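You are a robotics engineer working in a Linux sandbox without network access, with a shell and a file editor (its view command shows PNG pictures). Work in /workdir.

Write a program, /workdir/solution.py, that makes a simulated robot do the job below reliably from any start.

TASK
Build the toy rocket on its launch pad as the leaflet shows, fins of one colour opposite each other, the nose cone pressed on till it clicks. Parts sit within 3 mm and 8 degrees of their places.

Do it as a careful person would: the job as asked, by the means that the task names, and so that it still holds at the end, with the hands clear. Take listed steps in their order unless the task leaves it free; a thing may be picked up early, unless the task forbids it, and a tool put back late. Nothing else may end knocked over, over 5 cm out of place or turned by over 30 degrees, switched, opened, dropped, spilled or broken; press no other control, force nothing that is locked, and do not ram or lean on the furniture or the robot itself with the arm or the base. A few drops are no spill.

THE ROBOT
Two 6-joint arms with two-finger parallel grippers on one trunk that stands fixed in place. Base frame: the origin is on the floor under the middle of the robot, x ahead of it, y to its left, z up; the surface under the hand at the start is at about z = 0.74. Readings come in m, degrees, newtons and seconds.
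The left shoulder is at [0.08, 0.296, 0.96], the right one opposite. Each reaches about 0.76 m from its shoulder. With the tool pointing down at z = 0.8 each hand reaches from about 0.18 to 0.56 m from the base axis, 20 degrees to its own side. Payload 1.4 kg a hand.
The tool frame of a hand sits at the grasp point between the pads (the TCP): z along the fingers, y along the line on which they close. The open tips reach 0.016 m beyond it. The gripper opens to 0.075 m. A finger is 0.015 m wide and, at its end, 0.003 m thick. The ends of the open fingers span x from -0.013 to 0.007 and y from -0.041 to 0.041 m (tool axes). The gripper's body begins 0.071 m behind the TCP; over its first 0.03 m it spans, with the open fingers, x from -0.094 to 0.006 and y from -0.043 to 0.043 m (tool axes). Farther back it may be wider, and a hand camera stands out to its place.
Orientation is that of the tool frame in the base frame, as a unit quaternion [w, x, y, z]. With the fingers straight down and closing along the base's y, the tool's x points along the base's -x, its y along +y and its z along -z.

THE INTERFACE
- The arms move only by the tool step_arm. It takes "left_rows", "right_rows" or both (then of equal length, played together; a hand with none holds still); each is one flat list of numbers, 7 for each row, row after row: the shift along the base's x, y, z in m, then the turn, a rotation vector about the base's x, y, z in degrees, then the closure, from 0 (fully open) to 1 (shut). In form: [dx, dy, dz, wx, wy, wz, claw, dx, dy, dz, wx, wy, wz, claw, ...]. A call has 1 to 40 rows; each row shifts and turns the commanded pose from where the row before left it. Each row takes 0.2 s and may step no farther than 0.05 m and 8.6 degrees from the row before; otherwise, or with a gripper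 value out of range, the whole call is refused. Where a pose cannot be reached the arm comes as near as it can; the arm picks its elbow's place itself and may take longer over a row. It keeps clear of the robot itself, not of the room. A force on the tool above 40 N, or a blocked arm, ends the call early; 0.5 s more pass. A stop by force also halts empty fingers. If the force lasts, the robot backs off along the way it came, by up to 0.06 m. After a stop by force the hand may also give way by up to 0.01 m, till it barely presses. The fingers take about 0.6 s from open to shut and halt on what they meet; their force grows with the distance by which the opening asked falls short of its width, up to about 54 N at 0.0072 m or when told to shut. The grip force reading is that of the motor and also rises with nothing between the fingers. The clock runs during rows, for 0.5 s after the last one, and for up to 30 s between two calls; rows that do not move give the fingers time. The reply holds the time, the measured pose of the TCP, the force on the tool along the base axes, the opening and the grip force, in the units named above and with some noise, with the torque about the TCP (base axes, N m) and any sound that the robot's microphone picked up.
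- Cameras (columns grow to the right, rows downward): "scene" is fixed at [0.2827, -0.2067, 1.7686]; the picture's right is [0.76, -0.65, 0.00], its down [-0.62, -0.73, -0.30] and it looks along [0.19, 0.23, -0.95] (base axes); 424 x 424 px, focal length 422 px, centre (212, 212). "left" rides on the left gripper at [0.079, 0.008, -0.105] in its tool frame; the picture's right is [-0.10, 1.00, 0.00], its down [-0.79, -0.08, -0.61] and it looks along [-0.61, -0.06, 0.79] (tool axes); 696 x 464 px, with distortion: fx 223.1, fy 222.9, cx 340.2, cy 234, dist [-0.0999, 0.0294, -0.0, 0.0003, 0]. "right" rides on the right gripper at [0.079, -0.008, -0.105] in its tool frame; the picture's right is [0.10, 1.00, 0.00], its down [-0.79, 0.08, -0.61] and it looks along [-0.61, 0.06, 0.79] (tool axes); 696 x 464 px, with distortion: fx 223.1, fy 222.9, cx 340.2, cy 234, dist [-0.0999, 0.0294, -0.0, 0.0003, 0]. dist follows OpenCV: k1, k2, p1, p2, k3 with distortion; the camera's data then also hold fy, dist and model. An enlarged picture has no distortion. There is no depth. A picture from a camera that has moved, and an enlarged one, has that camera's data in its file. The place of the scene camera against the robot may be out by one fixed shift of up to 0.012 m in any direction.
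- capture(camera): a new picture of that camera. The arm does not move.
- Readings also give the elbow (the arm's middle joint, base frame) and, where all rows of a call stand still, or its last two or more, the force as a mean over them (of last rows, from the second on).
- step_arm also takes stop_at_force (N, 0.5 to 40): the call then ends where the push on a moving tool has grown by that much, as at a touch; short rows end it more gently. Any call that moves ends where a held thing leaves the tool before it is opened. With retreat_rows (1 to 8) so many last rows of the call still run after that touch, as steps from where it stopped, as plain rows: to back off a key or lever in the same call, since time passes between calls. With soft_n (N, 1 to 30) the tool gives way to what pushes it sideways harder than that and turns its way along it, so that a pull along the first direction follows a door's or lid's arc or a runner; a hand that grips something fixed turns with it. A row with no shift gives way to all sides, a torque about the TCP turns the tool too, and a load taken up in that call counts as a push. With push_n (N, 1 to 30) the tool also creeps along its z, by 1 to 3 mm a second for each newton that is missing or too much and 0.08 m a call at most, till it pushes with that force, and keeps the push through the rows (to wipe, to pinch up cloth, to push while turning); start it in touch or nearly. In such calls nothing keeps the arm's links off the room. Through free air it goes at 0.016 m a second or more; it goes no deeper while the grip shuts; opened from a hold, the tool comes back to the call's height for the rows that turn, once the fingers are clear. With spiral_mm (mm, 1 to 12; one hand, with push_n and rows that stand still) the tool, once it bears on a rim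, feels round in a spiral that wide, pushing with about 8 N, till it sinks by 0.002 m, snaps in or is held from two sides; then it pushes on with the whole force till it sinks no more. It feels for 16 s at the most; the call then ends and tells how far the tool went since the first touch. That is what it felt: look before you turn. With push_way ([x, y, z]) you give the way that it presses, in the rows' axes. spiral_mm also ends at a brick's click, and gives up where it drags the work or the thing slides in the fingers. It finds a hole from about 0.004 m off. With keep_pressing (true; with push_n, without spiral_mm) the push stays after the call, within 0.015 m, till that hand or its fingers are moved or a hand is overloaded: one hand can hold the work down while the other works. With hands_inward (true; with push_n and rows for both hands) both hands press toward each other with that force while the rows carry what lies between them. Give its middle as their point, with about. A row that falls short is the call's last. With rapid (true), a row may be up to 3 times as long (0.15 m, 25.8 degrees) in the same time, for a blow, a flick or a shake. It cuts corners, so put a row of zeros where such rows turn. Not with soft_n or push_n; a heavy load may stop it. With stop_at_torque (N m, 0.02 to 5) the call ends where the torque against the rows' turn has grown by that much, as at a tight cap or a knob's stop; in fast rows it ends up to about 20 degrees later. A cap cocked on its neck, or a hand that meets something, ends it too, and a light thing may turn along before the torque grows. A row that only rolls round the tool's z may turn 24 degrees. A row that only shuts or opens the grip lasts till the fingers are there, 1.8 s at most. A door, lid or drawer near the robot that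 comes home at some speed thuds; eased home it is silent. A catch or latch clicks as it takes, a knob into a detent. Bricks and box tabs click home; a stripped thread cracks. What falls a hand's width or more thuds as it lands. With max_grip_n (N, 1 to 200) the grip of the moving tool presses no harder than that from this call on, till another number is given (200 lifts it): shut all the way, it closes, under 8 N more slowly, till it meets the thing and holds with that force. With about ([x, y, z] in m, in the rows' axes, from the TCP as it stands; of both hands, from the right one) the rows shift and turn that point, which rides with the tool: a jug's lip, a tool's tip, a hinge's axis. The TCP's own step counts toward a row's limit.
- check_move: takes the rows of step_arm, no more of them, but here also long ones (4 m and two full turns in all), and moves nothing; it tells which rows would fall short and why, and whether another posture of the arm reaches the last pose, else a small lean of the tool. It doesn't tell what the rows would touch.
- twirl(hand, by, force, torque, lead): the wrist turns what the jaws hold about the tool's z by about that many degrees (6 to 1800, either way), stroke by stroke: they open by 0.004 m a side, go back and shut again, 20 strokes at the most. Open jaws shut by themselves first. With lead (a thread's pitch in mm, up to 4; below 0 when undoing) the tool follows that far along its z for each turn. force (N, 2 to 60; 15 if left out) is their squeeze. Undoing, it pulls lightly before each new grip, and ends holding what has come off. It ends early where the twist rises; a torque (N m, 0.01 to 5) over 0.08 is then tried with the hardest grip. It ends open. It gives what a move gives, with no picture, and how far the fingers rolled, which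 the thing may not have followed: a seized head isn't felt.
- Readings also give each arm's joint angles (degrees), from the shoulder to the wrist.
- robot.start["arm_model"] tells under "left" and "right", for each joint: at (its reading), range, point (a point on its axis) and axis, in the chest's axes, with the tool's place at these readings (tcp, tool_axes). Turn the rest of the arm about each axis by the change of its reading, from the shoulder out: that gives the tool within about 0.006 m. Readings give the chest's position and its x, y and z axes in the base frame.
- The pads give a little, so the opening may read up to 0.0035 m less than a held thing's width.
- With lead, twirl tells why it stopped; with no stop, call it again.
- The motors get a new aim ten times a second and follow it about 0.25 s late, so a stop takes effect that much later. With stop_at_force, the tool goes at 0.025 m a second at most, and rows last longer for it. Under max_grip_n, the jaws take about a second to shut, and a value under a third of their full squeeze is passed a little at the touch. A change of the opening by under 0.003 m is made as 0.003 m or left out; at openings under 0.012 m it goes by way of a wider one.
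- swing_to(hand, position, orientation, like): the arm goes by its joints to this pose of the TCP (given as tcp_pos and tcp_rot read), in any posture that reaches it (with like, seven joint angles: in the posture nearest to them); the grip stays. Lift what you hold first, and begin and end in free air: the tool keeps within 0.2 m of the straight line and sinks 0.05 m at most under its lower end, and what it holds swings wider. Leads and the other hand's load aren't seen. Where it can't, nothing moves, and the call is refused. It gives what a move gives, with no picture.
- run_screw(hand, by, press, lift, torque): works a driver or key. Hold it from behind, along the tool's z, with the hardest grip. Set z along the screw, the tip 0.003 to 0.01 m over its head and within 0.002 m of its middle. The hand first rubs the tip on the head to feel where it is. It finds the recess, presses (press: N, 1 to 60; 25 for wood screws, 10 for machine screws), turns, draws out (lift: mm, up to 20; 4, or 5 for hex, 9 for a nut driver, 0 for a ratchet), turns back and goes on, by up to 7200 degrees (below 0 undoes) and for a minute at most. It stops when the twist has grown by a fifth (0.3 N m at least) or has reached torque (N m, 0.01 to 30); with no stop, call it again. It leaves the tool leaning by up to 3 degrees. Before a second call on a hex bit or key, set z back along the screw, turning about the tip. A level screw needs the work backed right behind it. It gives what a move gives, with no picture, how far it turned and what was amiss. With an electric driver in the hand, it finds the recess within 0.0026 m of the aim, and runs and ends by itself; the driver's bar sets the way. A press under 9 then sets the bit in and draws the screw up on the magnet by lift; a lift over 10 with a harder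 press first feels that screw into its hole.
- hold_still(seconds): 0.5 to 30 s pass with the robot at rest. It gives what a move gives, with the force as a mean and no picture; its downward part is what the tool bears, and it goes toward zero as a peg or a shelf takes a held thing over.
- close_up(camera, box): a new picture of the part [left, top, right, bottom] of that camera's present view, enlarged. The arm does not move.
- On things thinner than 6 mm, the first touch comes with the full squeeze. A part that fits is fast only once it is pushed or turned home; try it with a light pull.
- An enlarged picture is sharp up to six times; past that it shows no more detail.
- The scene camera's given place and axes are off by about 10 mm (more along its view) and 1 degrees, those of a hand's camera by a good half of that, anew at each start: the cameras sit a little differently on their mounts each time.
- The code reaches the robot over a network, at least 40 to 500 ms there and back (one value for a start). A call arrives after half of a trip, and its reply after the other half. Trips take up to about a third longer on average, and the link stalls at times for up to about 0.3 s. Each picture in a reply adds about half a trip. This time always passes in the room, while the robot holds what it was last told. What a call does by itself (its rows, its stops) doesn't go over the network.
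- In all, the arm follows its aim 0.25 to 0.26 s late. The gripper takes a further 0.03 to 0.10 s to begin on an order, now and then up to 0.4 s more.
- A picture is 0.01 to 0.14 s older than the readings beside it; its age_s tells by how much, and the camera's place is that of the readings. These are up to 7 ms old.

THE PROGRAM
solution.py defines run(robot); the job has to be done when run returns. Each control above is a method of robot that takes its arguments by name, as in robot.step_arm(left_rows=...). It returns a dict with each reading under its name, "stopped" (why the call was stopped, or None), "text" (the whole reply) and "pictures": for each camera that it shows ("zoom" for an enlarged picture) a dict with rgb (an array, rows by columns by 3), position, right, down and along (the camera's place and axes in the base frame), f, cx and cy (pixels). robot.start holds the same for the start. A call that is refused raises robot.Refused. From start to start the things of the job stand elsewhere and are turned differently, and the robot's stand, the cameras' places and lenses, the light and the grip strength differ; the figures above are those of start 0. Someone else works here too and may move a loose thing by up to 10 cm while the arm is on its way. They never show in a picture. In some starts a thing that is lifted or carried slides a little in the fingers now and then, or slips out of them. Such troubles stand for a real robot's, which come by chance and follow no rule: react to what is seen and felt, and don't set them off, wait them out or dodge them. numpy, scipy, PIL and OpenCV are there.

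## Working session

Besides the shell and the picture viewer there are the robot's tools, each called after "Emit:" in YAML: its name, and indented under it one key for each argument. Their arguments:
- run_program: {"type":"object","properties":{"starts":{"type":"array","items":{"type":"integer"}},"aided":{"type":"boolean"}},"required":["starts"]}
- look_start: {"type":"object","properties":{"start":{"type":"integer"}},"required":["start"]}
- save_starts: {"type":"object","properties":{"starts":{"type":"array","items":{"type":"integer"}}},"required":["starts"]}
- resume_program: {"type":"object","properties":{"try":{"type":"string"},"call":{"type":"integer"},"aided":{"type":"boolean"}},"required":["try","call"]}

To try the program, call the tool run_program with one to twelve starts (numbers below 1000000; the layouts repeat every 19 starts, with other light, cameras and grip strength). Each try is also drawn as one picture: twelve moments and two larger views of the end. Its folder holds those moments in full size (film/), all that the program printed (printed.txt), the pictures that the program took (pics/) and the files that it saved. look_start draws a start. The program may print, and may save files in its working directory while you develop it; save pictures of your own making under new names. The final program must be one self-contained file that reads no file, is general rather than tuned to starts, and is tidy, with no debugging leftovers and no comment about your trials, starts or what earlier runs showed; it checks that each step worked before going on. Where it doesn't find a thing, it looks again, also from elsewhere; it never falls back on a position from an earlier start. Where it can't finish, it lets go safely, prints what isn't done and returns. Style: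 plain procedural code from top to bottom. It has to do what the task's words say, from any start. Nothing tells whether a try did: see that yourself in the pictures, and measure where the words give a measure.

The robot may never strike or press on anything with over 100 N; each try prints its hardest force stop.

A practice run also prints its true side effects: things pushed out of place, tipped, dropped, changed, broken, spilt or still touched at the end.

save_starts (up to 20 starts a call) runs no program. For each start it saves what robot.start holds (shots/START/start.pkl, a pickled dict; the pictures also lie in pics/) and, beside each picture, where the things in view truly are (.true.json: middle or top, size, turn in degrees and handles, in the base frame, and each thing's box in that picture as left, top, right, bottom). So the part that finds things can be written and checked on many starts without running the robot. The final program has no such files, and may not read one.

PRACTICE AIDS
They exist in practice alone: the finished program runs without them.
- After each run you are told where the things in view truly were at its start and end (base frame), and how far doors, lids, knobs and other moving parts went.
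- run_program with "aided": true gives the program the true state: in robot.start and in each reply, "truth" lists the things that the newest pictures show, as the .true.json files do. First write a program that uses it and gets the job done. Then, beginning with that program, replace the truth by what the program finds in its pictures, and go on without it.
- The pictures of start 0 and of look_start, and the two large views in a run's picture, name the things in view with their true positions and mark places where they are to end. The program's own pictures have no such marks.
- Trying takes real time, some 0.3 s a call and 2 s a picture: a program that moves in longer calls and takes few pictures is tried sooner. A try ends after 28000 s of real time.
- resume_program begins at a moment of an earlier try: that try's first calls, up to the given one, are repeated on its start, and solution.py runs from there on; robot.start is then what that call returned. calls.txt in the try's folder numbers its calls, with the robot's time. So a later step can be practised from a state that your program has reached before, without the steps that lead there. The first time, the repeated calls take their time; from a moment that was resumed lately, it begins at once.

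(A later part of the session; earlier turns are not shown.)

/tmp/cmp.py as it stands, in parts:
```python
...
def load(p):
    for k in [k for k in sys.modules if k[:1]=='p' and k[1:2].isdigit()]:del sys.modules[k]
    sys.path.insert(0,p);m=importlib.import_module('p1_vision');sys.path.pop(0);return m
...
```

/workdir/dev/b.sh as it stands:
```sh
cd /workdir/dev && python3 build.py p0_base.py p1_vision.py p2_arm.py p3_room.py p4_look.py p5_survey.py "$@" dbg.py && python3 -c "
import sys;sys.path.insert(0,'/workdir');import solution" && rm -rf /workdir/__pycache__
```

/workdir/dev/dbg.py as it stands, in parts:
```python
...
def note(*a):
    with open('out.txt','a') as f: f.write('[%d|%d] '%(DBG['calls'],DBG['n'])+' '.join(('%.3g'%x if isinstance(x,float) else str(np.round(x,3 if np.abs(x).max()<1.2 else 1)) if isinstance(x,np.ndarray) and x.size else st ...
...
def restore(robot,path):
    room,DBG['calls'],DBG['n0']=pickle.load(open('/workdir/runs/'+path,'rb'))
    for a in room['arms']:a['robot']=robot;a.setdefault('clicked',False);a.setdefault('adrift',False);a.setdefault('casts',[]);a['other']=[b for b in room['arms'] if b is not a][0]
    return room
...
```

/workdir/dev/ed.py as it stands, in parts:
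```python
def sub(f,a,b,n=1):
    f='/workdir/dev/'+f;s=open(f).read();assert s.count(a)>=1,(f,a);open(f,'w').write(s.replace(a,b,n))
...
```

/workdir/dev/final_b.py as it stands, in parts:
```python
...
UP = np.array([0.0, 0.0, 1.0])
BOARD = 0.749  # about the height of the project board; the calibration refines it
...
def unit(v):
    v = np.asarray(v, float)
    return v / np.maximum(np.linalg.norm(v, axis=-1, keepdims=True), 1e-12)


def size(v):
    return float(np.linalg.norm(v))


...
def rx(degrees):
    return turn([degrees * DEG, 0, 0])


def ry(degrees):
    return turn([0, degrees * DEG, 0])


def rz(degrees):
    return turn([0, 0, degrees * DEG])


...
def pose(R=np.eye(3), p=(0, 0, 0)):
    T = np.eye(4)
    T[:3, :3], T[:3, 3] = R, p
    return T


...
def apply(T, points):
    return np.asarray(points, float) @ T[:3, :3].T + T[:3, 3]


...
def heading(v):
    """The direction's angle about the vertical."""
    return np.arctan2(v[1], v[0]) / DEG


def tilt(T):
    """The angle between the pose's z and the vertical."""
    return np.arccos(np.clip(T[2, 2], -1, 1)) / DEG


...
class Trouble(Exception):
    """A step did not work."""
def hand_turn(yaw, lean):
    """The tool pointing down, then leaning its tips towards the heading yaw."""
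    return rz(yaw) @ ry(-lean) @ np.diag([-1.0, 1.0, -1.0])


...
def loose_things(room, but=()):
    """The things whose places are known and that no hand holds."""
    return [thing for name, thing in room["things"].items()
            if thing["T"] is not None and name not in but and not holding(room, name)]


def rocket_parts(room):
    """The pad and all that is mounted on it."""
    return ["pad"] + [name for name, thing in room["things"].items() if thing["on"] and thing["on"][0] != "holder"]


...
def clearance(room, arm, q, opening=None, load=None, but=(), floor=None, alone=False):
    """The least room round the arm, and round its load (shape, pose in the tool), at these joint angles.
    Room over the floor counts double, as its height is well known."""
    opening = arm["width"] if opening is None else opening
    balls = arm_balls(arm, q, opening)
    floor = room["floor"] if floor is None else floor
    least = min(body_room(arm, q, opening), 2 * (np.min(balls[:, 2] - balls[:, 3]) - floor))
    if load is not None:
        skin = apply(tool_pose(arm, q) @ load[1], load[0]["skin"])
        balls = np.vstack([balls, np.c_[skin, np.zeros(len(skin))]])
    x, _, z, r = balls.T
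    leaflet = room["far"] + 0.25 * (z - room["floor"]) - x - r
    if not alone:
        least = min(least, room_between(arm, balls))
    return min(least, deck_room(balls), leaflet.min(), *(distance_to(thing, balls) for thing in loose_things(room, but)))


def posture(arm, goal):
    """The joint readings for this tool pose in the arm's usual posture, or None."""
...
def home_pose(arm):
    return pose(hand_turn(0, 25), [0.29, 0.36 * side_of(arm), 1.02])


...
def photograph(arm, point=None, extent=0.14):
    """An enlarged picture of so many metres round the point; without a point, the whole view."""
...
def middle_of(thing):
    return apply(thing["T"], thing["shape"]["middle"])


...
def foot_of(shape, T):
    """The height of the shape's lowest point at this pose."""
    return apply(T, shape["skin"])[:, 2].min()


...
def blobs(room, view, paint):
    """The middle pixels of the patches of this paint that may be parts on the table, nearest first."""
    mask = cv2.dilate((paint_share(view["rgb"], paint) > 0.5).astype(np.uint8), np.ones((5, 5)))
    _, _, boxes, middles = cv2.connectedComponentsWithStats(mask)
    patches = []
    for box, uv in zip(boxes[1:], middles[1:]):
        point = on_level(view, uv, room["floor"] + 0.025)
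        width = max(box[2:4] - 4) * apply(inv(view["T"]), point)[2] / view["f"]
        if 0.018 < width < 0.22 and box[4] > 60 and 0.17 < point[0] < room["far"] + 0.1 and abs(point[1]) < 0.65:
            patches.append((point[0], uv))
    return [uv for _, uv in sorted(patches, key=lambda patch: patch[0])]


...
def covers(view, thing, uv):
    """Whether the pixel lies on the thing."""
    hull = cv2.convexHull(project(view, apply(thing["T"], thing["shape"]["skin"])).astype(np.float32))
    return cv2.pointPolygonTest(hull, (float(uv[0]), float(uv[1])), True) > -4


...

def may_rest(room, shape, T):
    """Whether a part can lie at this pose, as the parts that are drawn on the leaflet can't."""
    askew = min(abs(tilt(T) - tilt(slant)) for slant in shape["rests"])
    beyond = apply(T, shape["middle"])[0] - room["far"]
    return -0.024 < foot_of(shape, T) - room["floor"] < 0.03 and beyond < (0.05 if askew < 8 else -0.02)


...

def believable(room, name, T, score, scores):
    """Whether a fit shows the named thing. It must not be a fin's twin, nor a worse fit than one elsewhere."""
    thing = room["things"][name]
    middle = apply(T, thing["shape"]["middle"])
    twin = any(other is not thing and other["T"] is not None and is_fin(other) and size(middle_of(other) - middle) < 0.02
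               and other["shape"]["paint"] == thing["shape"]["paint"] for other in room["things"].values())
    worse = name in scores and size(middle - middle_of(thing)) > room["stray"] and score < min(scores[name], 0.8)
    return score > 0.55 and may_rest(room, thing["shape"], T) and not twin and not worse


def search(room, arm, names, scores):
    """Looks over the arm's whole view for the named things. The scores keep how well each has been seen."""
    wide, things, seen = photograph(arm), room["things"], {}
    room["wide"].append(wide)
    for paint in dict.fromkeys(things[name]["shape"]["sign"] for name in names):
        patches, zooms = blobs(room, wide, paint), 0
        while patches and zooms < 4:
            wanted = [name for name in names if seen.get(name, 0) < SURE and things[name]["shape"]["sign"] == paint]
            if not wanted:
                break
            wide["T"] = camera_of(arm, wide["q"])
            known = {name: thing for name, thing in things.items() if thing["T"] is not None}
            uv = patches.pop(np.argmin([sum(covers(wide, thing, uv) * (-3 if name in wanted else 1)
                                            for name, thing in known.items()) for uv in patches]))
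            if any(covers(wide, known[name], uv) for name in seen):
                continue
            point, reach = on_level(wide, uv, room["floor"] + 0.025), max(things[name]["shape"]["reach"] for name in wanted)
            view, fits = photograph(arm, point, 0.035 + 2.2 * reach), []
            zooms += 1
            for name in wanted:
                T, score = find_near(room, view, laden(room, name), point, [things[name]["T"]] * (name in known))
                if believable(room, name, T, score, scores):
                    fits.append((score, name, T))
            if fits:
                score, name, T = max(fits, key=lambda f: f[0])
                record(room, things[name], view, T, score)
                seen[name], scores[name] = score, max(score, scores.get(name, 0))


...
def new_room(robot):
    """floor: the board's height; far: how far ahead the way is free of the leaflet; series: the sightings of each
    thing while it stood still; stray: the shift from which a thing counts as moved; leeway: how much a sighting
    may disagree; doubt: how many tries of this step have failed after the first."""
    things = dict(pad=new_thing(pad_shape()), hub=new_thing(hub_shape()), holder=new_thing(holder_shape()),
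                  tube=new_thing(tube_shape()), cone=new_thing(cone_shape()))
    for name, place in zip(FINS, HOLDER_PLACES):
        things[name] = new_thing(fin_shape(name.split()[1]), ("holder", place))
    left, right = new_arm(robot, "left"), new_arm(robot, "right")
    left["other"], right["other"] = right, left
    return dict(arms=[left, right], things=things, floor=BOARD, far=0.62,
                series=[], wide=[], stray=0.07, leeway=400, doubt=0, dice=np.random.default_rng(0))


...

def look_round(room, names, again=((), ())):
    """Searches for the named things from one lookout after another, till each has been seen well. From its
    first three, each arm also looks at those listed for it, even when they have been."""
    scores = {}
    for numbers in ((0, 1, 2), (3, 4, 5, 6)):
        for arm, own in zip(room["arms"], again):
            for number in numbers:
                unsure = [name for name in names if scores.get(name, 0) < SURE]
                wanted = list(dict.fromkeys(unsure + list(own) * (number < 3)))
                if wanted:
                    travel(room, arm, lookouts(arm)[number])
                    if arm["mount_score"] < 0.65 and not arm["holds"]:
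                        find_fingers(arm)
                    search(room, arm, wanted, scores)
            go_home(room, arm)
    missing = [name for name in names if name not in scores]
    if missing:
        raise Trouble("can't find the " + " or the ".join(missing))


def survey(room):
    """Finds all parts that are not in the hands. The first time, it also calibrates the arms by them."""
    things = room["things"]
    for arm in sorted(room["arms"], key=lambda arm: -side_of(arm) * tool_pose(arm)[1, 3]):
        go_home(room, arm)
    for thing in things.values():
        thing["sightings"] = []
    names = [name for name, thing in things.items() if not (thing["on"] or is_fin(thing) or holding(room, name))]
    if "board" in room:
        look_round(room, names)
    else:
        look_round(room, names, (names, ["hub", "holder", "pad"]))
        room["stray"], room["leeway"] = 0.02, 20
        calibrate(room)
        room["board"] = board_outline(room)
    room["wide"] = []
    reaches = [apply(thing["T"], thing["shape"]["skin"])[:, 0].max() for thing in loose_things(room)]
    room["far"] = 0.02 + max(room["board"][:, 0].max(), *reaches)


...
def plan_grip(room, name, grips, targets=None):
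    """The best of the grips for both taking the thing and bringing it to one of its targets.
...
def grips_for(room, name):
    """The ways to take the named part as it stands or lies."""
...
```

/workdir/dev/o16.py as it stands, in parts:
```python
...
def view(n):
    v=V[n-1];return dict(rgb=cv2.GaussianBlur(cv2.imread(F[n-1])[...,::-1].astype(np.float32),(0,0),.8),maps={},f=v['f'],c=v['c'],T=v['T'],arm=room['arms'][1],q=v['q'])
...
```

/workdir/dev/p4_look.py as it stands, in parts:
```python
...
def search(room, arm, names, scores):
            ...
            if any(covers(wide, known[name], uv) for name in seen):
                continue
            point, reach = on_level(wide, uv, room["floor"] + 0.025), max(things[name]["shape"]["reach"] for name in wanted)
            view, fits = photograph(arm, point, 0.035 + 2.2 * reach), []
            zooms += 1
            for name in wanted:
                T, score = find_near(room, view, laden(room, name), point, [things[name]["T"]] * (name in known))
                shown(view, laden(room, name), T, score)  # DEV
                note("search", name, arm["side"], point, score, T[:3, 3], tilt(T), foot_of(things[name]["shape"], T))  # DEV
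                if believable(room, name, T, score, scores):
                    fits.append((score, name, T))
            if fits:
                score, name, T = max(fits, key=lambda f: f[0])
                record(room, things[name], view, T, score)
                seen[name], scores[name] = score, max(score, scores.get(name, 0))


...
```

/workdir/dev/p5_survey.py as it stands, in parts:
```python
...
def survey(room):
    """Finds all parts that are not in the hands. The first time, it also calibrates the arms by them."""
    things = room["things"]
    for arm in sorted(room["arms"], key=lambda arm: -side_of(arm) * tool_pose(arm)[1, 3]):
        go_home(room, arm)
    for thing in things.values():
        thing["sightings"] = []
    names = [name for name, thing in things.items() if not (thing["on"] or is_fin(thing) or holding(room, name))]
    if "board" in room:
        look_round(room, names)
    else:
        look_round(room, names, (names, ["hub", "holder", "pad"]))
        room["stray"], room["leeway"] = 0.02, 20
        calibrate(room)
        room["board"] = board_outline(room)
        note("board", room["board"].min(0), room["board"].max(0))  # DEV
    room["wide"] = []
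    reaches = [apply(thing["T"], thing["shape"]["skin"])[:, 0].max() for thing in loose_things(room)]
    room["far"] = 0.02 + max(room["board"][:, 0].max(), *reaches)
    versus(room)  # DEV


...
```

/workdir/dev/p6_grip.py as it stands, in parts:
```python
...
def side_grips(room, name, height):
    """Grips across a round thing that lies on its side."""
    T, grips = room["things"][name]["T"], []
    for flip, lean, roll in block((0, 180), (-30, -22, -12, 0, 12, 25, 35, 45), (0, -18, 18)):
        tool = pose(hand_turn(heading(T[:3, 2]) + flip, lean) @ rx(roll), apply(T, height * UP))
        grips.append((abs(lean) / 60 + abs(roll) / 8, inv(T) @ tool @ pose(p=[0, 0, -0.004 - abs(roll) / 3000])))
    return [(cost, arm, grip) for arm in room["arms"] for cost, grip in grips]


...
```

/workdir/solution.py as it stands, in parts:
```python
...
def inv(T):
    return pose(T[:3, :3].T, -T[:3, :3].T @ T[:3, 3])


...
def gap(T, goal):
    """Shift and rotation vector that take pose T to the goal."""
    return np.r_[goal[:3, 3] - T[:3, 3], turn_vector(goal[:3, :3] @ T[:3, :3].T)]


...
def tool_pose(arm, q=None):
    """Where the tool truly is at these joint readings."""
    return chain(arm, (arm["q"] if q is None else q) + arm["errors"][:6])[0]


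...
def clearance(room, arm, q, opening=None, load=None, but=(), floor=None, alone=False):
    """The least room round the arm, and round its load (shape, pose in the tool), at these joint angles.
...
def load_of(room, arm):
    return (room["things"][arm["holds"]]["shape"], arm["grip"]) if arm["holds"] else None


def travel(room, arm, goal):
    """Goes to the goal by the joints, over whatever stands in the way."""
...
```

```bash
cd /workdir/dev && mkdir -p keep_b && cp p*.py keep_b/ && cat ed.py && cat > /tmp/e.py <<'E'
from ed import *
sub('p3_room.py','''    x, _, z, r = balls.T
    leaflet = room["far"] + 0.25 * (z - room["floor"]) - x - r
''','''    x, y, z, r = balls.T
    far = np.max([0 * y + room["far"], *(end - (np.abs(y - side) - 0.07).clip(0) for end, side in room["bays"])], axis=0)
    leaflet = far + 0.25 * (z - room["floor"]) - x - r
''')
sub('p4_look.py','0.17 < point[0] < room["far"] + 0.1 and','0.17 < point[0] < 0.8 and')
sub('p4_look.py','''def may_rest(room, shape, T):
    """Whether a part can lie at this pose, as the parts that are drawn on the leaflet can't."""
    askew = min(abs(tilt(T) - tilt(slant)) for slant in shape["rests"])
    beyond = apply(T, shape["middle"])[0] - room["far"]
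    return -0.024 < foot_of(shape, T) - room["floor"] < 0.03 and beyond < (0.05 if askew < 8 else -0.02)
''','''def borne_out(room, view, name, T):
    """Notes a doubtful fit, and tells whether a view from well aside has given the same pose."""
    middle = apply(T, room["things"][name]["shape"]["middle"])
    way = unit(middle - view["T"][:3, 3])
    room["hints"].append((name, middle, T[:3, 2], way))
    return any(other == name and size(place - middle) < 0.025 and axis @ T[:3, 2] > 0.975 and sight_line @ way < 0.94
               for other, place, axis, sight_line in room["hints"])


def may_rest(room, view, name, T):
    """Whether the part can lie at this pose. Far out, it takes two views to tell it from a drawing on the leaflet."""
    shape = room["things"][name]["shape"]
    askew = min(abs(tilt(T) - tilt(slant)) for slant in shape["rests"])
    near = apply(T, shape["middle"])[0] - room["far"] < (0.05 if askew < 8 else -0.02)
    return -0.024 < foot_of(shape, T) - room["floor"] < 0.03 and (near or borne_out(room, view, name, T))
''')
sub('p4_look.py','def believable(room, name, T, score, scores):','def believable(room, view, name, T, score, scores):')
sub('p4_look.py','may_rest(room, thing["shape"], T) and not twin','may_rest(room, view, name, T) and not twin')
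sub('p4_look.py','if believable(room, name, T, score, scores):','if believable(room, view, name, T, score, scores):')
sub('p4_look.py','''            if any(covers(wide, known[name], uv) for name in seen):
''','''            if any(covers(wide, known[name], uv) for name in [*seen] + ["tube"] * (paint == "red" and "tube" in mounted)):
''')
sub('p4_look.py','''    wide, things, seen = photograph(arm), room["things"], {}
''','''    wide, things, mounted, seen = photograph(arm), room["things"], rocket_parts(room), {}
''')
sub('p4_look.py','T[:3, 3], tilt(T), foot_of(','T[:3, 3], tilt(T), heading(T[:3, 2]), foot_of(')
sub('p5_survey.py','''    """floor: the board's height; far: how far ahead the way is free of the leaflet; series: the sightings of each
    thing while it stood still; stray: the shift from which a thing counts as moved; leeway: how much a sighting
    may disagree; doubt: how many tries of this step have failed after the first."""''','''    """floor: the board's height; far: how far ahead the way is free of the leaflet; bays: the ends (x, y) of free
    ways to parts that lie beyond that; series: the sightings of each thing while it stood still; stray: the shift
    from which a thing counts as moved; leeway: how much a sighting may disagree; doubt: how many tries of this
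    step have failed after the first."""''')
sub('p5_survey.py','''floor=BOARD, far=0.62,
''','''floor=BOARD, far=0.62, bays=[],
''')
sub('p5_survey.py','''    scores = {}
    for numbers''','''    scores, room["hints"] = {}, []
    for numbers''')
sub('p5_survey.py','''        raise Trouble("can't find the " + " or the ".join(missing))
''','''        raise Trouble("can't find the " + " or the ".join(missing))
    ends = [(far_end(room["things"][name]) + 0.035, middle_of(room["things"][name])[1]) for name in names]
    room["bays"] += [end for end in ends if end[0] > room["far"]]
''')
sub('p5_survey.py','''def look_round(''','''def far_end(thing):
    return apply(thing["T"], thing["shape"]["skin"])[:, 0].max()


def look_round(''')
sub('p5_survey.py','''    if "board" in room:
        look_round(room, names)
''','''    if "board" in room:
        room["bays"] = []
        look_round(room, names)
''')
sub('p5_survey.py','''        note("board", room["board"].min(0), room["board"].max(0))  # DEV
    room["wide"] = []
    reaches = [apply(thing["T"], thing["shape"]["skin"])[:, 0].max() for thing in loose_things(room)]
    room["far"] = 0.02 + max(room["board"][:, 0].max(), *reaches)
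''','''        room["far"], room["bays"] = 0.02 + max(room["board"][:, 0].max(), *map(far_end, loose_things(room))), []
        note("board", room["board"].min(0), room["board"].max(0))  # DEV
    room["wide"] = []
''')
E
PYTHONPATH=. python3 /tmp/e.py && sh b.sh p6_grip.py p7_fit.py p8_job.py && cat > /tmp/cov.py <<'E'
import sys,pickle,os
sys.path[:0]=['/workdir'];sys.dont_write_bytecode=True
os.chdir('/tmp')
import solution as S, numpy as np
from multiprocessing import Pool
room=S.restore(None,'030_start216/ck_9.pkl');room['bays']=[]
for a in room['arms']: a['q']=S.posture(a,S.home_pose(a))
cone=room['things']['cone']
def one(xy):
    x,y=xy;s=''
    for R in [np.eye(3)]+[S.rz(h)@S.ry(103) for h in (0,45,90,135)]:
        T=S.pose(R,np.array([x,y,0.74])-[*(R@cone['shape']['middle'])[:2],S.foot_of(cone['shape'],S.pose(R))])
        cone['T']=T;room['bays']=[(S.far_end(cone)+0.035,y)]
        c=S.plan_grip(room,'cone',S.grips_for(room,'cone'))[0]
        s+='.' if c<6 else 'o' if c<20 else 'x' if c<np.inf else '#'
    return s
print(room['far'],room['things']['pad']['T'][:3,3])
ys=(0.55,0.35,0.2,0.0,-0.2)
for x in (0.62,0.66,0.70,0.74,0.78): print(x,*Pool(2).map(one,[(x,y) for y in ys]))
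E
time python3 /tmp/cov.py; cp final_b.py ../solution.py
```

```text
def sub(f,a,b,n=1):
    f='/workdir/dev/'+f;s=open(f).read();assert s.count(a)>=1,(f,a);open(f,'w').write(s.replace(a,b,n))
def cut(f,a,b,new):
    f='/workdir/dev/'+f;s=open(f).read();i=s.index(a);j=s.index(b,i+1) if b else len(s);open(f,'w').write(s[:i]+new+s[j:])
0.5266472 [0.396 0.015 0.747]
0.62 ..... ..... ..... ..... .....
0.66 ...## ...#. ..... #..## ...o.
0.7 ##### ...#. ...#. ##### ...#.
0.74 ##### ##### ##### ##### #####
0.78 ##### ##### ##### ##### #####
real	1m53.151s
user	3m25.317s
sys	0m12.158s
```

```bash
cd /workdir/dev && cat > /tmp/e.py <<'E'
from ed import *
sub('p6_grip.py','''    """Grips across a round thing that lies on its side."""
''','''    """Grips across a round thing that lies on its side. The pads reach less far on the camera's side,
    so there they move up to the cone's shoulder, to hold it where it doesn't taper."""
''')
sub('p6_grip.py','''        tool = pose(hand_turn(heading(T[:3, 2]) + flip, lean) @ rx(roll), apply(T, height * UP))
''','''        point = apply(T, (height - 0.0065 * (name == "cone" and flip == 0)) * UP)
        tool = pose(hand_turn(heading(T[:3, 2]) + flip, lean) @ rx(roll), point)
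''')
E
PYTHONPATH=. python3 /tmp/e.py && sh b.sh p6_grip.py p7_fit.py p8_job.py
```

```text
(no output)
```

Emit:
run_program:
  starts: [38000,38004,38014]

```text
start 38000: the program ran to its end; ended at 766 s after 425 calls; force stops 0; side effects: none; picture: runs/041_start38000/film.png
truly, at the start (base frame, m): launch pad middle [0.506, 0.139, 0.791], turned -101.0 degrees; fin hub middle [0.334, 0.049, 0.782], turned 176.0 degrees; yellow rocket fin middle [0.432, -0.074, 0.775], turned 178.0 degrees; blue rocket fin middle [0.431, -0.11, 0.775], turned 178.0 degrees; yellow rocket fin middle [0.43, -0.146, 0.775], turned 178.0 degrees; blue rocket fin middle [0.428, -0.182, 0.775], turned 178.0 degrees; rocket body tube middle [0.505, 0.363, 0.796], turned -22.0 degrees; nose cone middle [0.331, 0.306, 0.769], turned -128.0 degrees; fin holder middle [0.429, -0.128, 0.756], turned -92.0 degrees; green project board middle [0.426, 0.062, 0.744], turned -92.0 degrees
truly, at the end (base frame, m): launch pad middle [0.437, 0.048, 0.791], turned -115.0 degrees; fin hub middle [0.437, 0.047, 0.796], turned 44.0 degrees; yellow rocket fin middle [0.41, 0.075, 0.789], turned 134.0 degrees; blue rocket fin middle [0.464, 0.074, 0.789], turned 44.0 degrees; yellow rocket fin middle [0.463, 0.02, 0.789], turned -46.0 degrees; blue rocket fin middle [0.409, 0.021, 0.789], turned -136.0 degrees; rocket body tube middle [0.437, 0.047, 0.86], turned -73.0 degrees; nose cone middle [0.437, 0.047, 0.929], turned 146.0 degrees; fin holder middle [0.428, -0.13, 0.756], turned -92.0 degrees; green project board middle [0.426, 0.062, 0.744], turned -92.0 degrees
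The rocket is built.

start 38004: the program ran to its end; ended at 956 s after 509 calls; force stops 0; side effects: none; picture: runs/041_start38004/film.png
truly, at the start (base frame, m): launch pad middle [0.483, 0.041, 0.791], turned -8.0 degrees; fin hub middle [0.335, 0.089, 0.782], turned -108.0 degrees; yellow rocket fin middle [0.359, -0.092, 0.775], turned -179.0 degrees; blue rocket fin middle [0.36, -0.128, 0.775], turned -179.0 degrees; yellow rocket fin middle [0.36, -0.164, 0.775], turned -179.0 degrees; blue rocket fin middle [0.361, -0.2, 0.775], turned -179.0 degrees; rocket body tube middle [0.378, 0.359, 0.796], turned -31.0 degrees; nose cone middle [0.477, 0.164, 0.769], turned -20.0 degrees; fin holder middle [0.358, -0.146, 0.756], turned -89.0 degrees; green project board middle [0.346, 0.044, 0.744], turned -89.0 degrees
truly, at the end (base frame, m): launch pad middle [0.43, 0.026, 0.791], turned -10.0 degrees; fin hub middle [0.43, 0.026, 0.796], turned 130.0 degrees; yellow rocket fin middle [0.406, 0.055, 0.789], turned 130.0 degrees; blue rocket fin middle [0.459, 0.051, 0.789], turned 40.0 degrees; yellow rocket fin middle [0.455, -0.003, 0.789], turned -50.0 degrees; blue rocket fin middle [0.401, 0.001, 0.789], turned -140.0 degrees; rocket body tube middle [0.43, 0.026, 0.86], turned -84.0 degrees; nose cone middle [0.43, 0.026, 0.929], turned 72.0 degrees; fin holder middle [0.358, -0.143, 0.756], turned -89.0 degrees; green project board middle [0.346, 0.044, 0.744], turned -89.0 degrees
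Trouble: the left arm was stopped in row 10 (left hand): the held thing left the tool; the commanded pose is now the measured one
Trouble: the left arm was stopped in row 9 (left hand): the held thing left the tool; the commanded pose is now the measured one
The rocket is built.

start 38014: the program ran to its end; ended at 1404 s after 817 calls; force stops 0; side effects: rk nose on the floor; picture: runs/041_start38014/film.png
truly, at the start (base frame, m): launch pad middle [0.525, 0.037, 0.791], turned -162.0 degrees; fin hub middle [0.375, 0.024, 0.782], turned 163.0 degrees; yellow rocket fin middle [0.414, -0.225, 0.775], turned -178.0 degrees; blue rocket fin middle [0.415, -0.261, 0.775], turned -178.0 degrees; yellow rocket fin middle [0.417, -0.297, 0.775], turned -178.0 degrees; blue rocket fin middle [0.418, -0.333, 0.775], turned -178.0 degrees; rocket body tube middle [0.443, 0.211, 0.796], turned -151.0 degrees; nose cone middle [0.314, 0.119, 0.769], turned 25.0 degrees; fin holder middle [0.414, -0.279, 0.756], turned -88.0 degrees; green project board middle [0.398, -0.09, 0.744], turned -88.0 degrees
truly, at the end (base frame, m): launch pad middle [0.445, 0.107, 0.791], turned -161.0 degrees; fin hub middle [0.445, 0.106, 0.796], turned -132.0 degrees; yellow rocket fin middle [0.473, 0.081, 0.789], turned -42.0 degrees; blue rocket fin middle [0.47, 0.135, 0.789], turned 48.0 degrees; yellow rocket fin middle [0.415, 0.13, 0.789], turned 143.0 degrees; blue rocket fin middle [0.419, 0.078, 0.789], turned -132.0 degrees; rocket body tube middle [0.444, 0.106, 0.86], turned -161.0 degrees; nose cone middle [-0.137, 0.512, 0.021], turned -93.0 degrees; fin holder middle [0.414, -0.28, 0.756], turned -88.0 degrees; green project board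 middle [0.398, -0.09, 0.744], turned -88.0 degrees
Trouble: the left arm was stopped in row 12 (left hand): the held thing left the tool; the commanded pose is now the measured one
Trouble: can't find the cone
Trouble: can't find the cone
Trouble: can't find the cone
Trouble: can't find the cone
Trouble: can't find the cone
Trouble: can't find the cone
Not done: the nose cone
```

```bash
cd /workdir && for r in 041_start38014 041_start38004; do echo == $r; grep -B7 "step_arm.*left the tool" runs/$r/out.txt | sed 's/  */ /g; s/\[ /[/g' | cut -c1-210; done; echo == 38000; awk '/plan cone/{p=1} p' runs/041_start38000/out.txt | grep -E "plan|part|width|travel left|DOWN" | sed 's/  */ /g; s/\[ /[/g' | cut -c1-150 | head -12
```

```text
== 041_start38014
[403|134] sight cone left [0.883] [-0.4 1. 1.8 0.3 -0.2 0.1]
[406|135] sight cone left [0.874] [0.226 0.345 0.283 -0.102 0.029 0.088]
[412|135] at grip cone [0.83 0.191 0.771]
[414|135] width 41.9 of 42.4 28.6
[416|136] sight cone left [0.748 0.744] [-0.1 -0.2 -0.2 0.7 -0.7 1.2]
[416|136] target cone 1.28
[416|136] travel left [0.442 0.115 0.947] routes [-19.5 -17.3 -14.7 -2.9 22. ] 17.6
[417|136] >> step_arm {} stopped in row 12 (left hand): the held thing left the tool; the commanded pose is now the measured one ['heard: thud', 'stopped in row 12 (left hand): the held thing left the tool; the
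== 041_start38004
[337|112] sight tube left [0.921] [-1.3 -0.6 0.9 0. -0.1 -0. ]
[339|113] sight tube left [0.912] [-0.602 1.073 0.349 0.051 0.025 -0.001]
[340|113] at grip tube [0.548 0.892 0.104]
[342|113] width 41.3 of 42.4 26.7
[344|114] sight tube left [0.919] [-0.964 -0.101 0.47 0.104 0.07 -0.002]
[344|114] target tube 0.0351
[344|114] travel left [0.411 0.03 0.921] routes [8.8 10.3] 10
[345|114] >> step_arm {} stopped in row 10 (left hand): the held thing left the tool; the commanded pose is now the measured one ['stopped in row 10 (left hand): the held thing left the tool; the commanded pose
--
[403|132] plan cone 3.78 left [0.395 -0.15 -0.906] [-3.1 0.5 18. ]
[403|132] travel right [0.29 -0.36 1.02] routes [19.3] 14.6
[405|132] travel left [0.445 0.168 0.83 ] routes [-12.2 -4.7 3.2 11.2] 8.41
[407|133] sight cone left [0.876] [-0.2 1.4 0.2 -0.1 -0.2 0. ]
[409|134] sight cone left [0.905] [0.094 0.219 0.18 -0.01 -0.017 -0.013]
[411|134] at grip cone [0.074 -0.589 -0.632]
[413|134] width 41.6 of 42.4 26.8
[414|134] >> step_arm {} stopped in row 9 (left hand): the held thing left the tool; the commanded pose is now the measured one ['stopped in row 9 (left hand): the held thing left the tool; the commanded pose i
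== 38000
[370|118] plan cone 3.5 left [0.305 0.396 -0.866] [-3.8 -0.4 21.6]
[372|118] travel left [0.322 0.309 0.831] routes [4. 5.6 6. 13.6] 9.97
[381|120] width 41.8 of 42.4 26.8
[383|121] travel left [0.43 0.053 0.948] routes [-3.9 -0.9 1.3 11.3 22. ] 17.6
[389|123] part 0.874 [1.4 1.1 -0.4 -0.6 -0.9 0. ] [18.1 -0.2 10.6]
[395|125] part 0.864 [0.129 -0.186 0.148 -0.106 -0.164 0.002] [17.9 -0.3 10.8]
[400|127] part 0.899 [-0.331 0.388 -0.427 -0.092 -0.168 0.001] [18.4 -0.2 10.4]
[400|127] DOWN cone [0.3 -0. -10.4 0. -1.5 0.2]
[403|127] plan cone 0.909 left [0.344 -0.233 -0.91 ] [0. 0. 30.]
[405|127] travel left [0.424 0.055 0.983] routes [15.8 15.8 15.8 15.8 26.8] 20
[415|129] width 41.8 of 42.4 54.2
[421|129] travel left [0.29 0.36 1.02] routes [11.2 11.2 11.2 11.2 22. ] 16.7
```

View /workdir/runs/041_start38014/film.png

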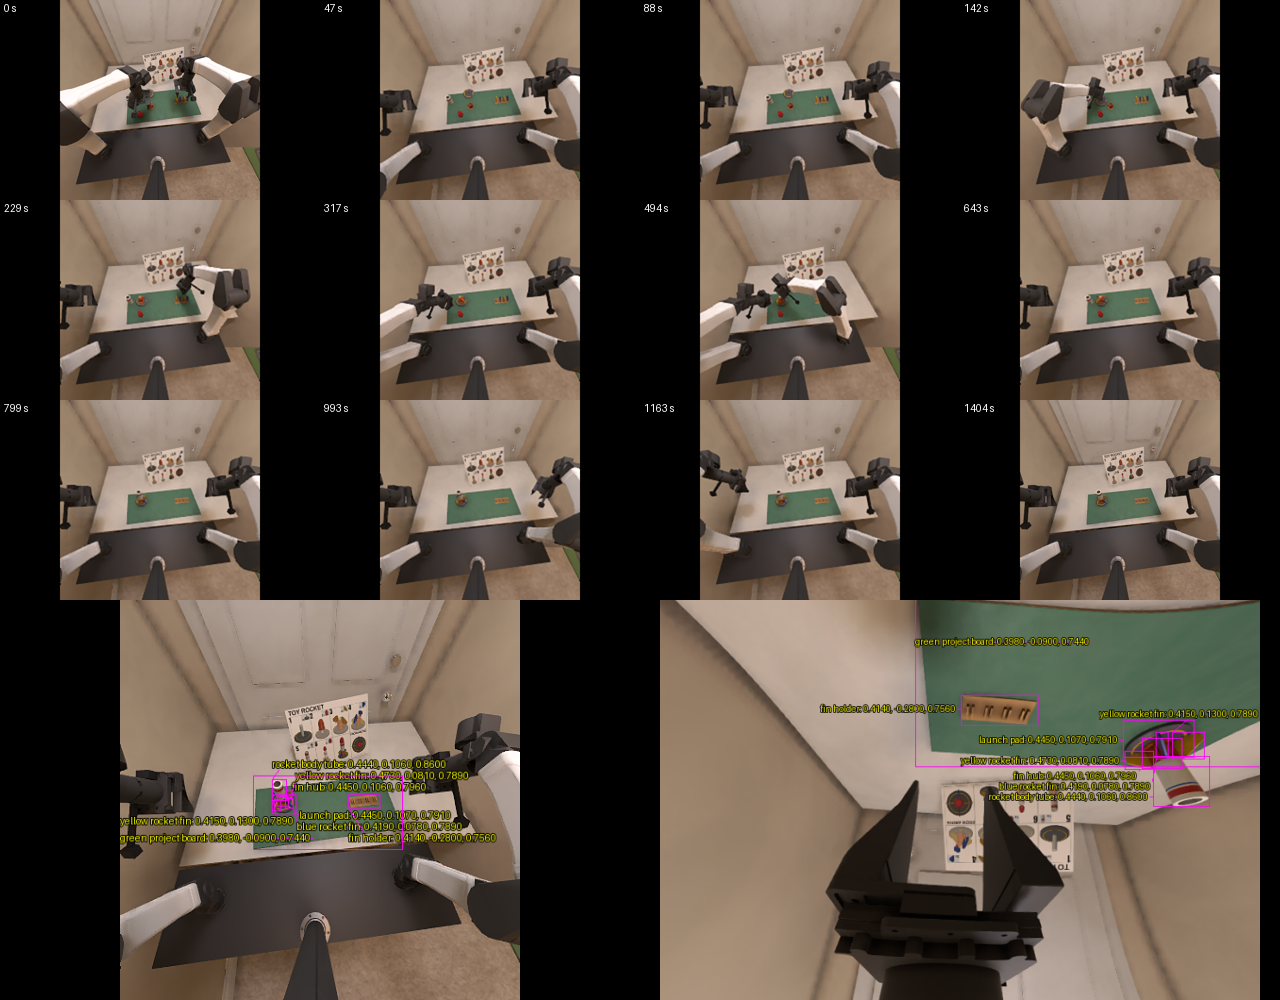

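```bash
cd /workdir && cat > dev/routes.py <<'E'
import sys,pickle,os,glob,re
sys.path[:0]=['/workdir'];sys.dont_write_bytecode=True
os.chdir('/tmp')
import solution as S, numpy as np
def cases():
    for d in sorted(glob.glob('/workdir/runs/0[234][0-9]_*')):
        name=d.split('/')[-1]
        if name<'028' or not os.path.exists(d+'/dbg.pkl'): continue
        L=open(d+'/out.txt').read().split('\n')
        try:
            k=next(i for i,l in enumerate(L) if 'DOWN cone' in l)
            t=max(i for i in range(k) if 'target cone' in L[i])
            f=next(i for i in range(t,k) if '  part' in L[i])
            ck=[l.split()[-2] for l in L[:t] if 'CHECKPOINT' in l][-1]
        except (StopIteration,ValueError,IndexError): continue
        n=lambda i:int(re.match(r'\[\d+\|(\d+)',L[i]).group(1))
        V=pickle.load(open(d+'/dbg.pkl','rb'))['views']
        a,b=V[n(t)-1],V[n(f)-1]
        room=S.restore(None,f'{name}/ck_{ck}.pkl');room['bays']=[]
        for arm in room['arms']: arm['q']=S.posture(arm,S.home_pose(arm))
        arm=room['arms'][a['side']=='right']
        if b['side']!=a['side'] or not a['fits']: continue
        arm.update(q=a['q'],holds='cone',grip=S.inv(a['tool'])@a['fits'][-1][3],width=0.0415)
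        if S.size(S.gap(b['tool'],room['things']['tube']['T'])[:2])>0.02: continue
        yield name,room,arm,S.tool_pose(arm,b['q'])
def judge(name,room,arm,goal):
    got=[]
    S.follow=lambda arm,path,**k:got.extend(path)
    S.travel(room,arm,goal)
    P=np.array([S.tool_pose(arm,q)[:3,3] for q in got]);high=P[P[:,2]>0.87]
    c=min(S.clearance(room,arm,q,load=S.load_of(room,arm)) for q in got)
    return '%-16s %s from %s rows %2d high %2d zmax %.2f high-x %.2f..%.2f y<%.2f clear %2.0f'%(name,arm['side'][0],S.tool_pose(arm)[:2,3].round(2),len(P),len(high),P[:,2].max(),high[:,0].min(),high[:,0].max(),np.abs(high[:,1]).max(),c*1e3)
if __name__=='__main__':
    for c in cases(): print(judge(*c),'lean %.0f->%.0f yaw %.0f->%.0f'%(180-S.tilt(S.tool_pose(c[2])),180-S.tilt(c[3]),S.heading(S.tool_pose(c[2])[:3,1])-90,S.heading(c[3][:3,1])-90))
E
python3 dev/routes.py
```

```text
028_start114     l from [0.33 0.31] rows 51 high 45 zmax 1.00 high-x 0.33..0.44 y<0.31 clear 19 lean 28->75 yaw -128->-40
028_start115     l from [0.38 0.23] rows 45 high 40 zmax 1.00 high-x 0.38..0.44 y<0.23 clear 18 lean 29->73 yaw -127->-32
028_start116     l from [0.37 0.24] rows 46 high 41 zmax 1.00 high-x 0.37..0.44 y<0.24 clear 20 lean 28->75 yaw -123->-41
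028_start117     l from [0.37 0.24] rows 47 high 42 zmax 1.00 high-x 0.37..0.43 y<0.24 clear 16 lean 28->75 yaw -117->-29
028_start119     l from [0.4  0.32] rows 49 high 42 zmax 1.02 high-x 0.29..0.41 y<0.36 clear 19 lean 30->74 yaw -82->-61
028_start120     l from [0.37 0.24] rows 43 high 38 zmax 1.00 high-x 0.37..0.41 y<0.24 clear 19 lean 28->80 yaw -123->-74
028_start122     l from [0.37 0.23] rows 45 high 40 zmax 1.00 high-x 0.37..0.39 y<0.23 clear 19 lean 22->78 yaw 59->79
028_start123     l from [0.36 0.22] rows 45 high 40 zmax 1.00 high-x 0.36..0.39 y<0.23 clear 21 lean 30->72 yaw 87->-57
028_start125     l from [0.37 0.24] rows 53 high 44 zmax 1.02 high-x 0.29..0.43 y<0.36 clear 19 lean 30->72 yaw -117->-41
028_start129     l from [0.37 0.23] rows 47 high 42 zmax 1.00 high-x 0.37..0.39 y<0.23 clear 20 lean 30->75 yaw 90->-63
028_start131     l from [0.38 0.21] rows 46 high 41 zmax 1.00 high-x 0.38..0.39 y<0.21 clear 20 lean 25->75 yaw 57->80
029_start130     l from [0.36 0.25] rows 50 high 45 zmax 1.00 high-x 0.36..0.41 y<0.25 clear 17 lean 21->81 yaw -106->-6
030_start210     l from [0.36 0.23] rows 46 high 41 zmax 1.00 high-x 0.36..0.44 y<0.23 clear 18 lean 30->72 yaw 87->-34
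030_start216     l from [0.27 0.22] rows 49 high 44 zmax 1.00 high-x 0.27..0.40 y<0.22 clear 18 lean 31->72 yaw 70->-46
030_start217     l from [0.37 0.23] rows 46 high 41 zmax 1.00 high-x 0.37..0.39 y<0.23 clear 18 lean 22->77 yaw 59->81
030_start219     l from [0.24 0.28] rows 48 high 41 zmax 1.02 high-x 0.26..0.42 y<0.36 clear 19 lean 30->74 yaw -10->-60
030_start220     l from [0.37 0.24] rows 53 high 44 zmax 1.02 high-x 0.29..0.42 y<0.36 clear 19 lean 30->73 yaw -117->-43
030_start221     l from [0.37 0.24] rows 45 high 39 zmax 1.00 high-x 0.34..0.40 y<0.24 clear 21 lean 29->78 yaw 49->82
030_start222     l from [0.38 0.22] rows 44 high 39 zmax 1.00 high-x 0.38..0.40 y<0.22 clear 18 lean 30->72 yaw -263->-33
030_start223     l from [0.33 0.19] rows 52 high 47 zmax 1.00 high-x 0.33..0.43 y<0.20 clear 21 lean 28->86 yaw 85->-72
030_start224     l from [0.37 0.22] rows 45 high 40 zmax 1.00 high-x 0.37..0.38 y<0.23 clear 21 lean 29->75 yaw -270->-64
030_start227     l from [0.31 0.3 ] rows 48 high 42 zmax 1.00 high-x 0.31..0.39 y<0.30 clear 19 lean 29->75 yaw -113->-19
031_start304     l from [0.33 0.32] rows 52 high 46 zmax 1.00 high-x 0.33..0.43 y<0.32 clear 19 lean 29->75 yaw -128->-29
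031_start305     l from [0.38 0.23] rows 45 high 40 zmax 1.00 high-x 0.38..0.44 y<0.23 clear 18 lean 30->72 yaw -266->-37
031_start306     l from [0.37 0.24] rows 47 high 42 zmax 1.00 high-x 0.37..0.43 y<0.24 clear 18 lean 28->74 yaw -116->-44
031_start307     l from [0.37 0.24] rows 47 high 42 zmax 1.00 high-x 0.37..0.44 y<0.24 clear 21 lean 28->75 yaw -117->-32
031_start308     l from [0.37 0.22] rows 55 high 46 zmax 1.02 high-x 0.29..0.44 y<0.36 clear 18 lean 31->73 yaw 72->-41
031_start309     l from [0.4  0.31] rows 48 high 41 zmax 1.02 high-x 0.29..0.41 y<0.36 clear 18 lean 30->74 yaw -82->-64
031_start310     l from [0.37 0.23] rows 44 high 39 zmax 1.00 high-x 0.37..0.42 y<0.23 clear 20 lean 27->82 yaw -130->-74
031_start311     l from [0.27 0.22] rows 49 high 44 zmax 1.00 high-x 0.27..0.39 y<0.22 clear 19 lean 29->74 yaw 69->-55
031_start312     l from [0.36 0.24] rows 62 high 57 zmax 1.00 high-x 0.36..0.41 y<0.24 clear 18 lean 22->80 yaw 65->-148
031_start313     l from [0.36 0.23] rows 45 high 40 zmax 1.00 high-x 0.36..0.39 y<0.23 clear 19 lean 30->72 yaw 87->-63
031_start314     l from [0.25 0.27] rows 47 high 39 zmax 1.02 high-x 0.27..0.41 y<0.36 clear 19 lean 37->67 yaw -6->-40
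032_start225     l from [0.19 0.5 ] rows 49 high 43 zmax 1.00 high-x 0.19..0.42 y<0.51 clear  9 lean 34->73 yaw -65->-23
035_start315     l from [0.37 0.24] rows 53 high 44 zmax 1.02 high-x 0.29..0.43 y<0.36 clear 18 lean 30->73 yaw -117->-43
035_start316     l from [0.36 0.25] rows 43 high 38 zmax 1.00 high-x 0.36..0.41 y<0.25 clear 17 lean 29->74 yaw 87->9
035_start317     l from [0.37 0.23] rows 45 high 40 zmax 1.00 high-x 0.37..0.40 y<0.23 clear 19 lean 30->72 yaw -269->-33
035_start318     l from [0.33 0.21] rows 53 high 44 zmax 1.02 high-x 0.29..0.44 y<0.36 clear 21 lean 28->74 yaw -123->-53
038_start223     l from [0.33 0.21] rows 47 high 42 zmax 1.00 high-x 0.33..0.43 y<0.21 clear 23 lean 29->75 yaw -116->1
038_start760000  l from [0.33 0.32] rows 52 high 46 zmax 1.00 high-x 0.33..0.43 y<0.32 clear 20 lean 29->74 yaw -128->-29
041_start38000   l from [0.33 0.32] rows 51 high 45 zmax 1.00 high-x 0.33..0.43 y<0.32 clear 20 lean 29->74 yaw -128->-39
041_start38004   l from [0.36 0.22] rows 47 high 43 zmax 1.00 high-x 0.36..0.43 y<0.22 clear 17 lean 30->72 yaw 73->-35
```

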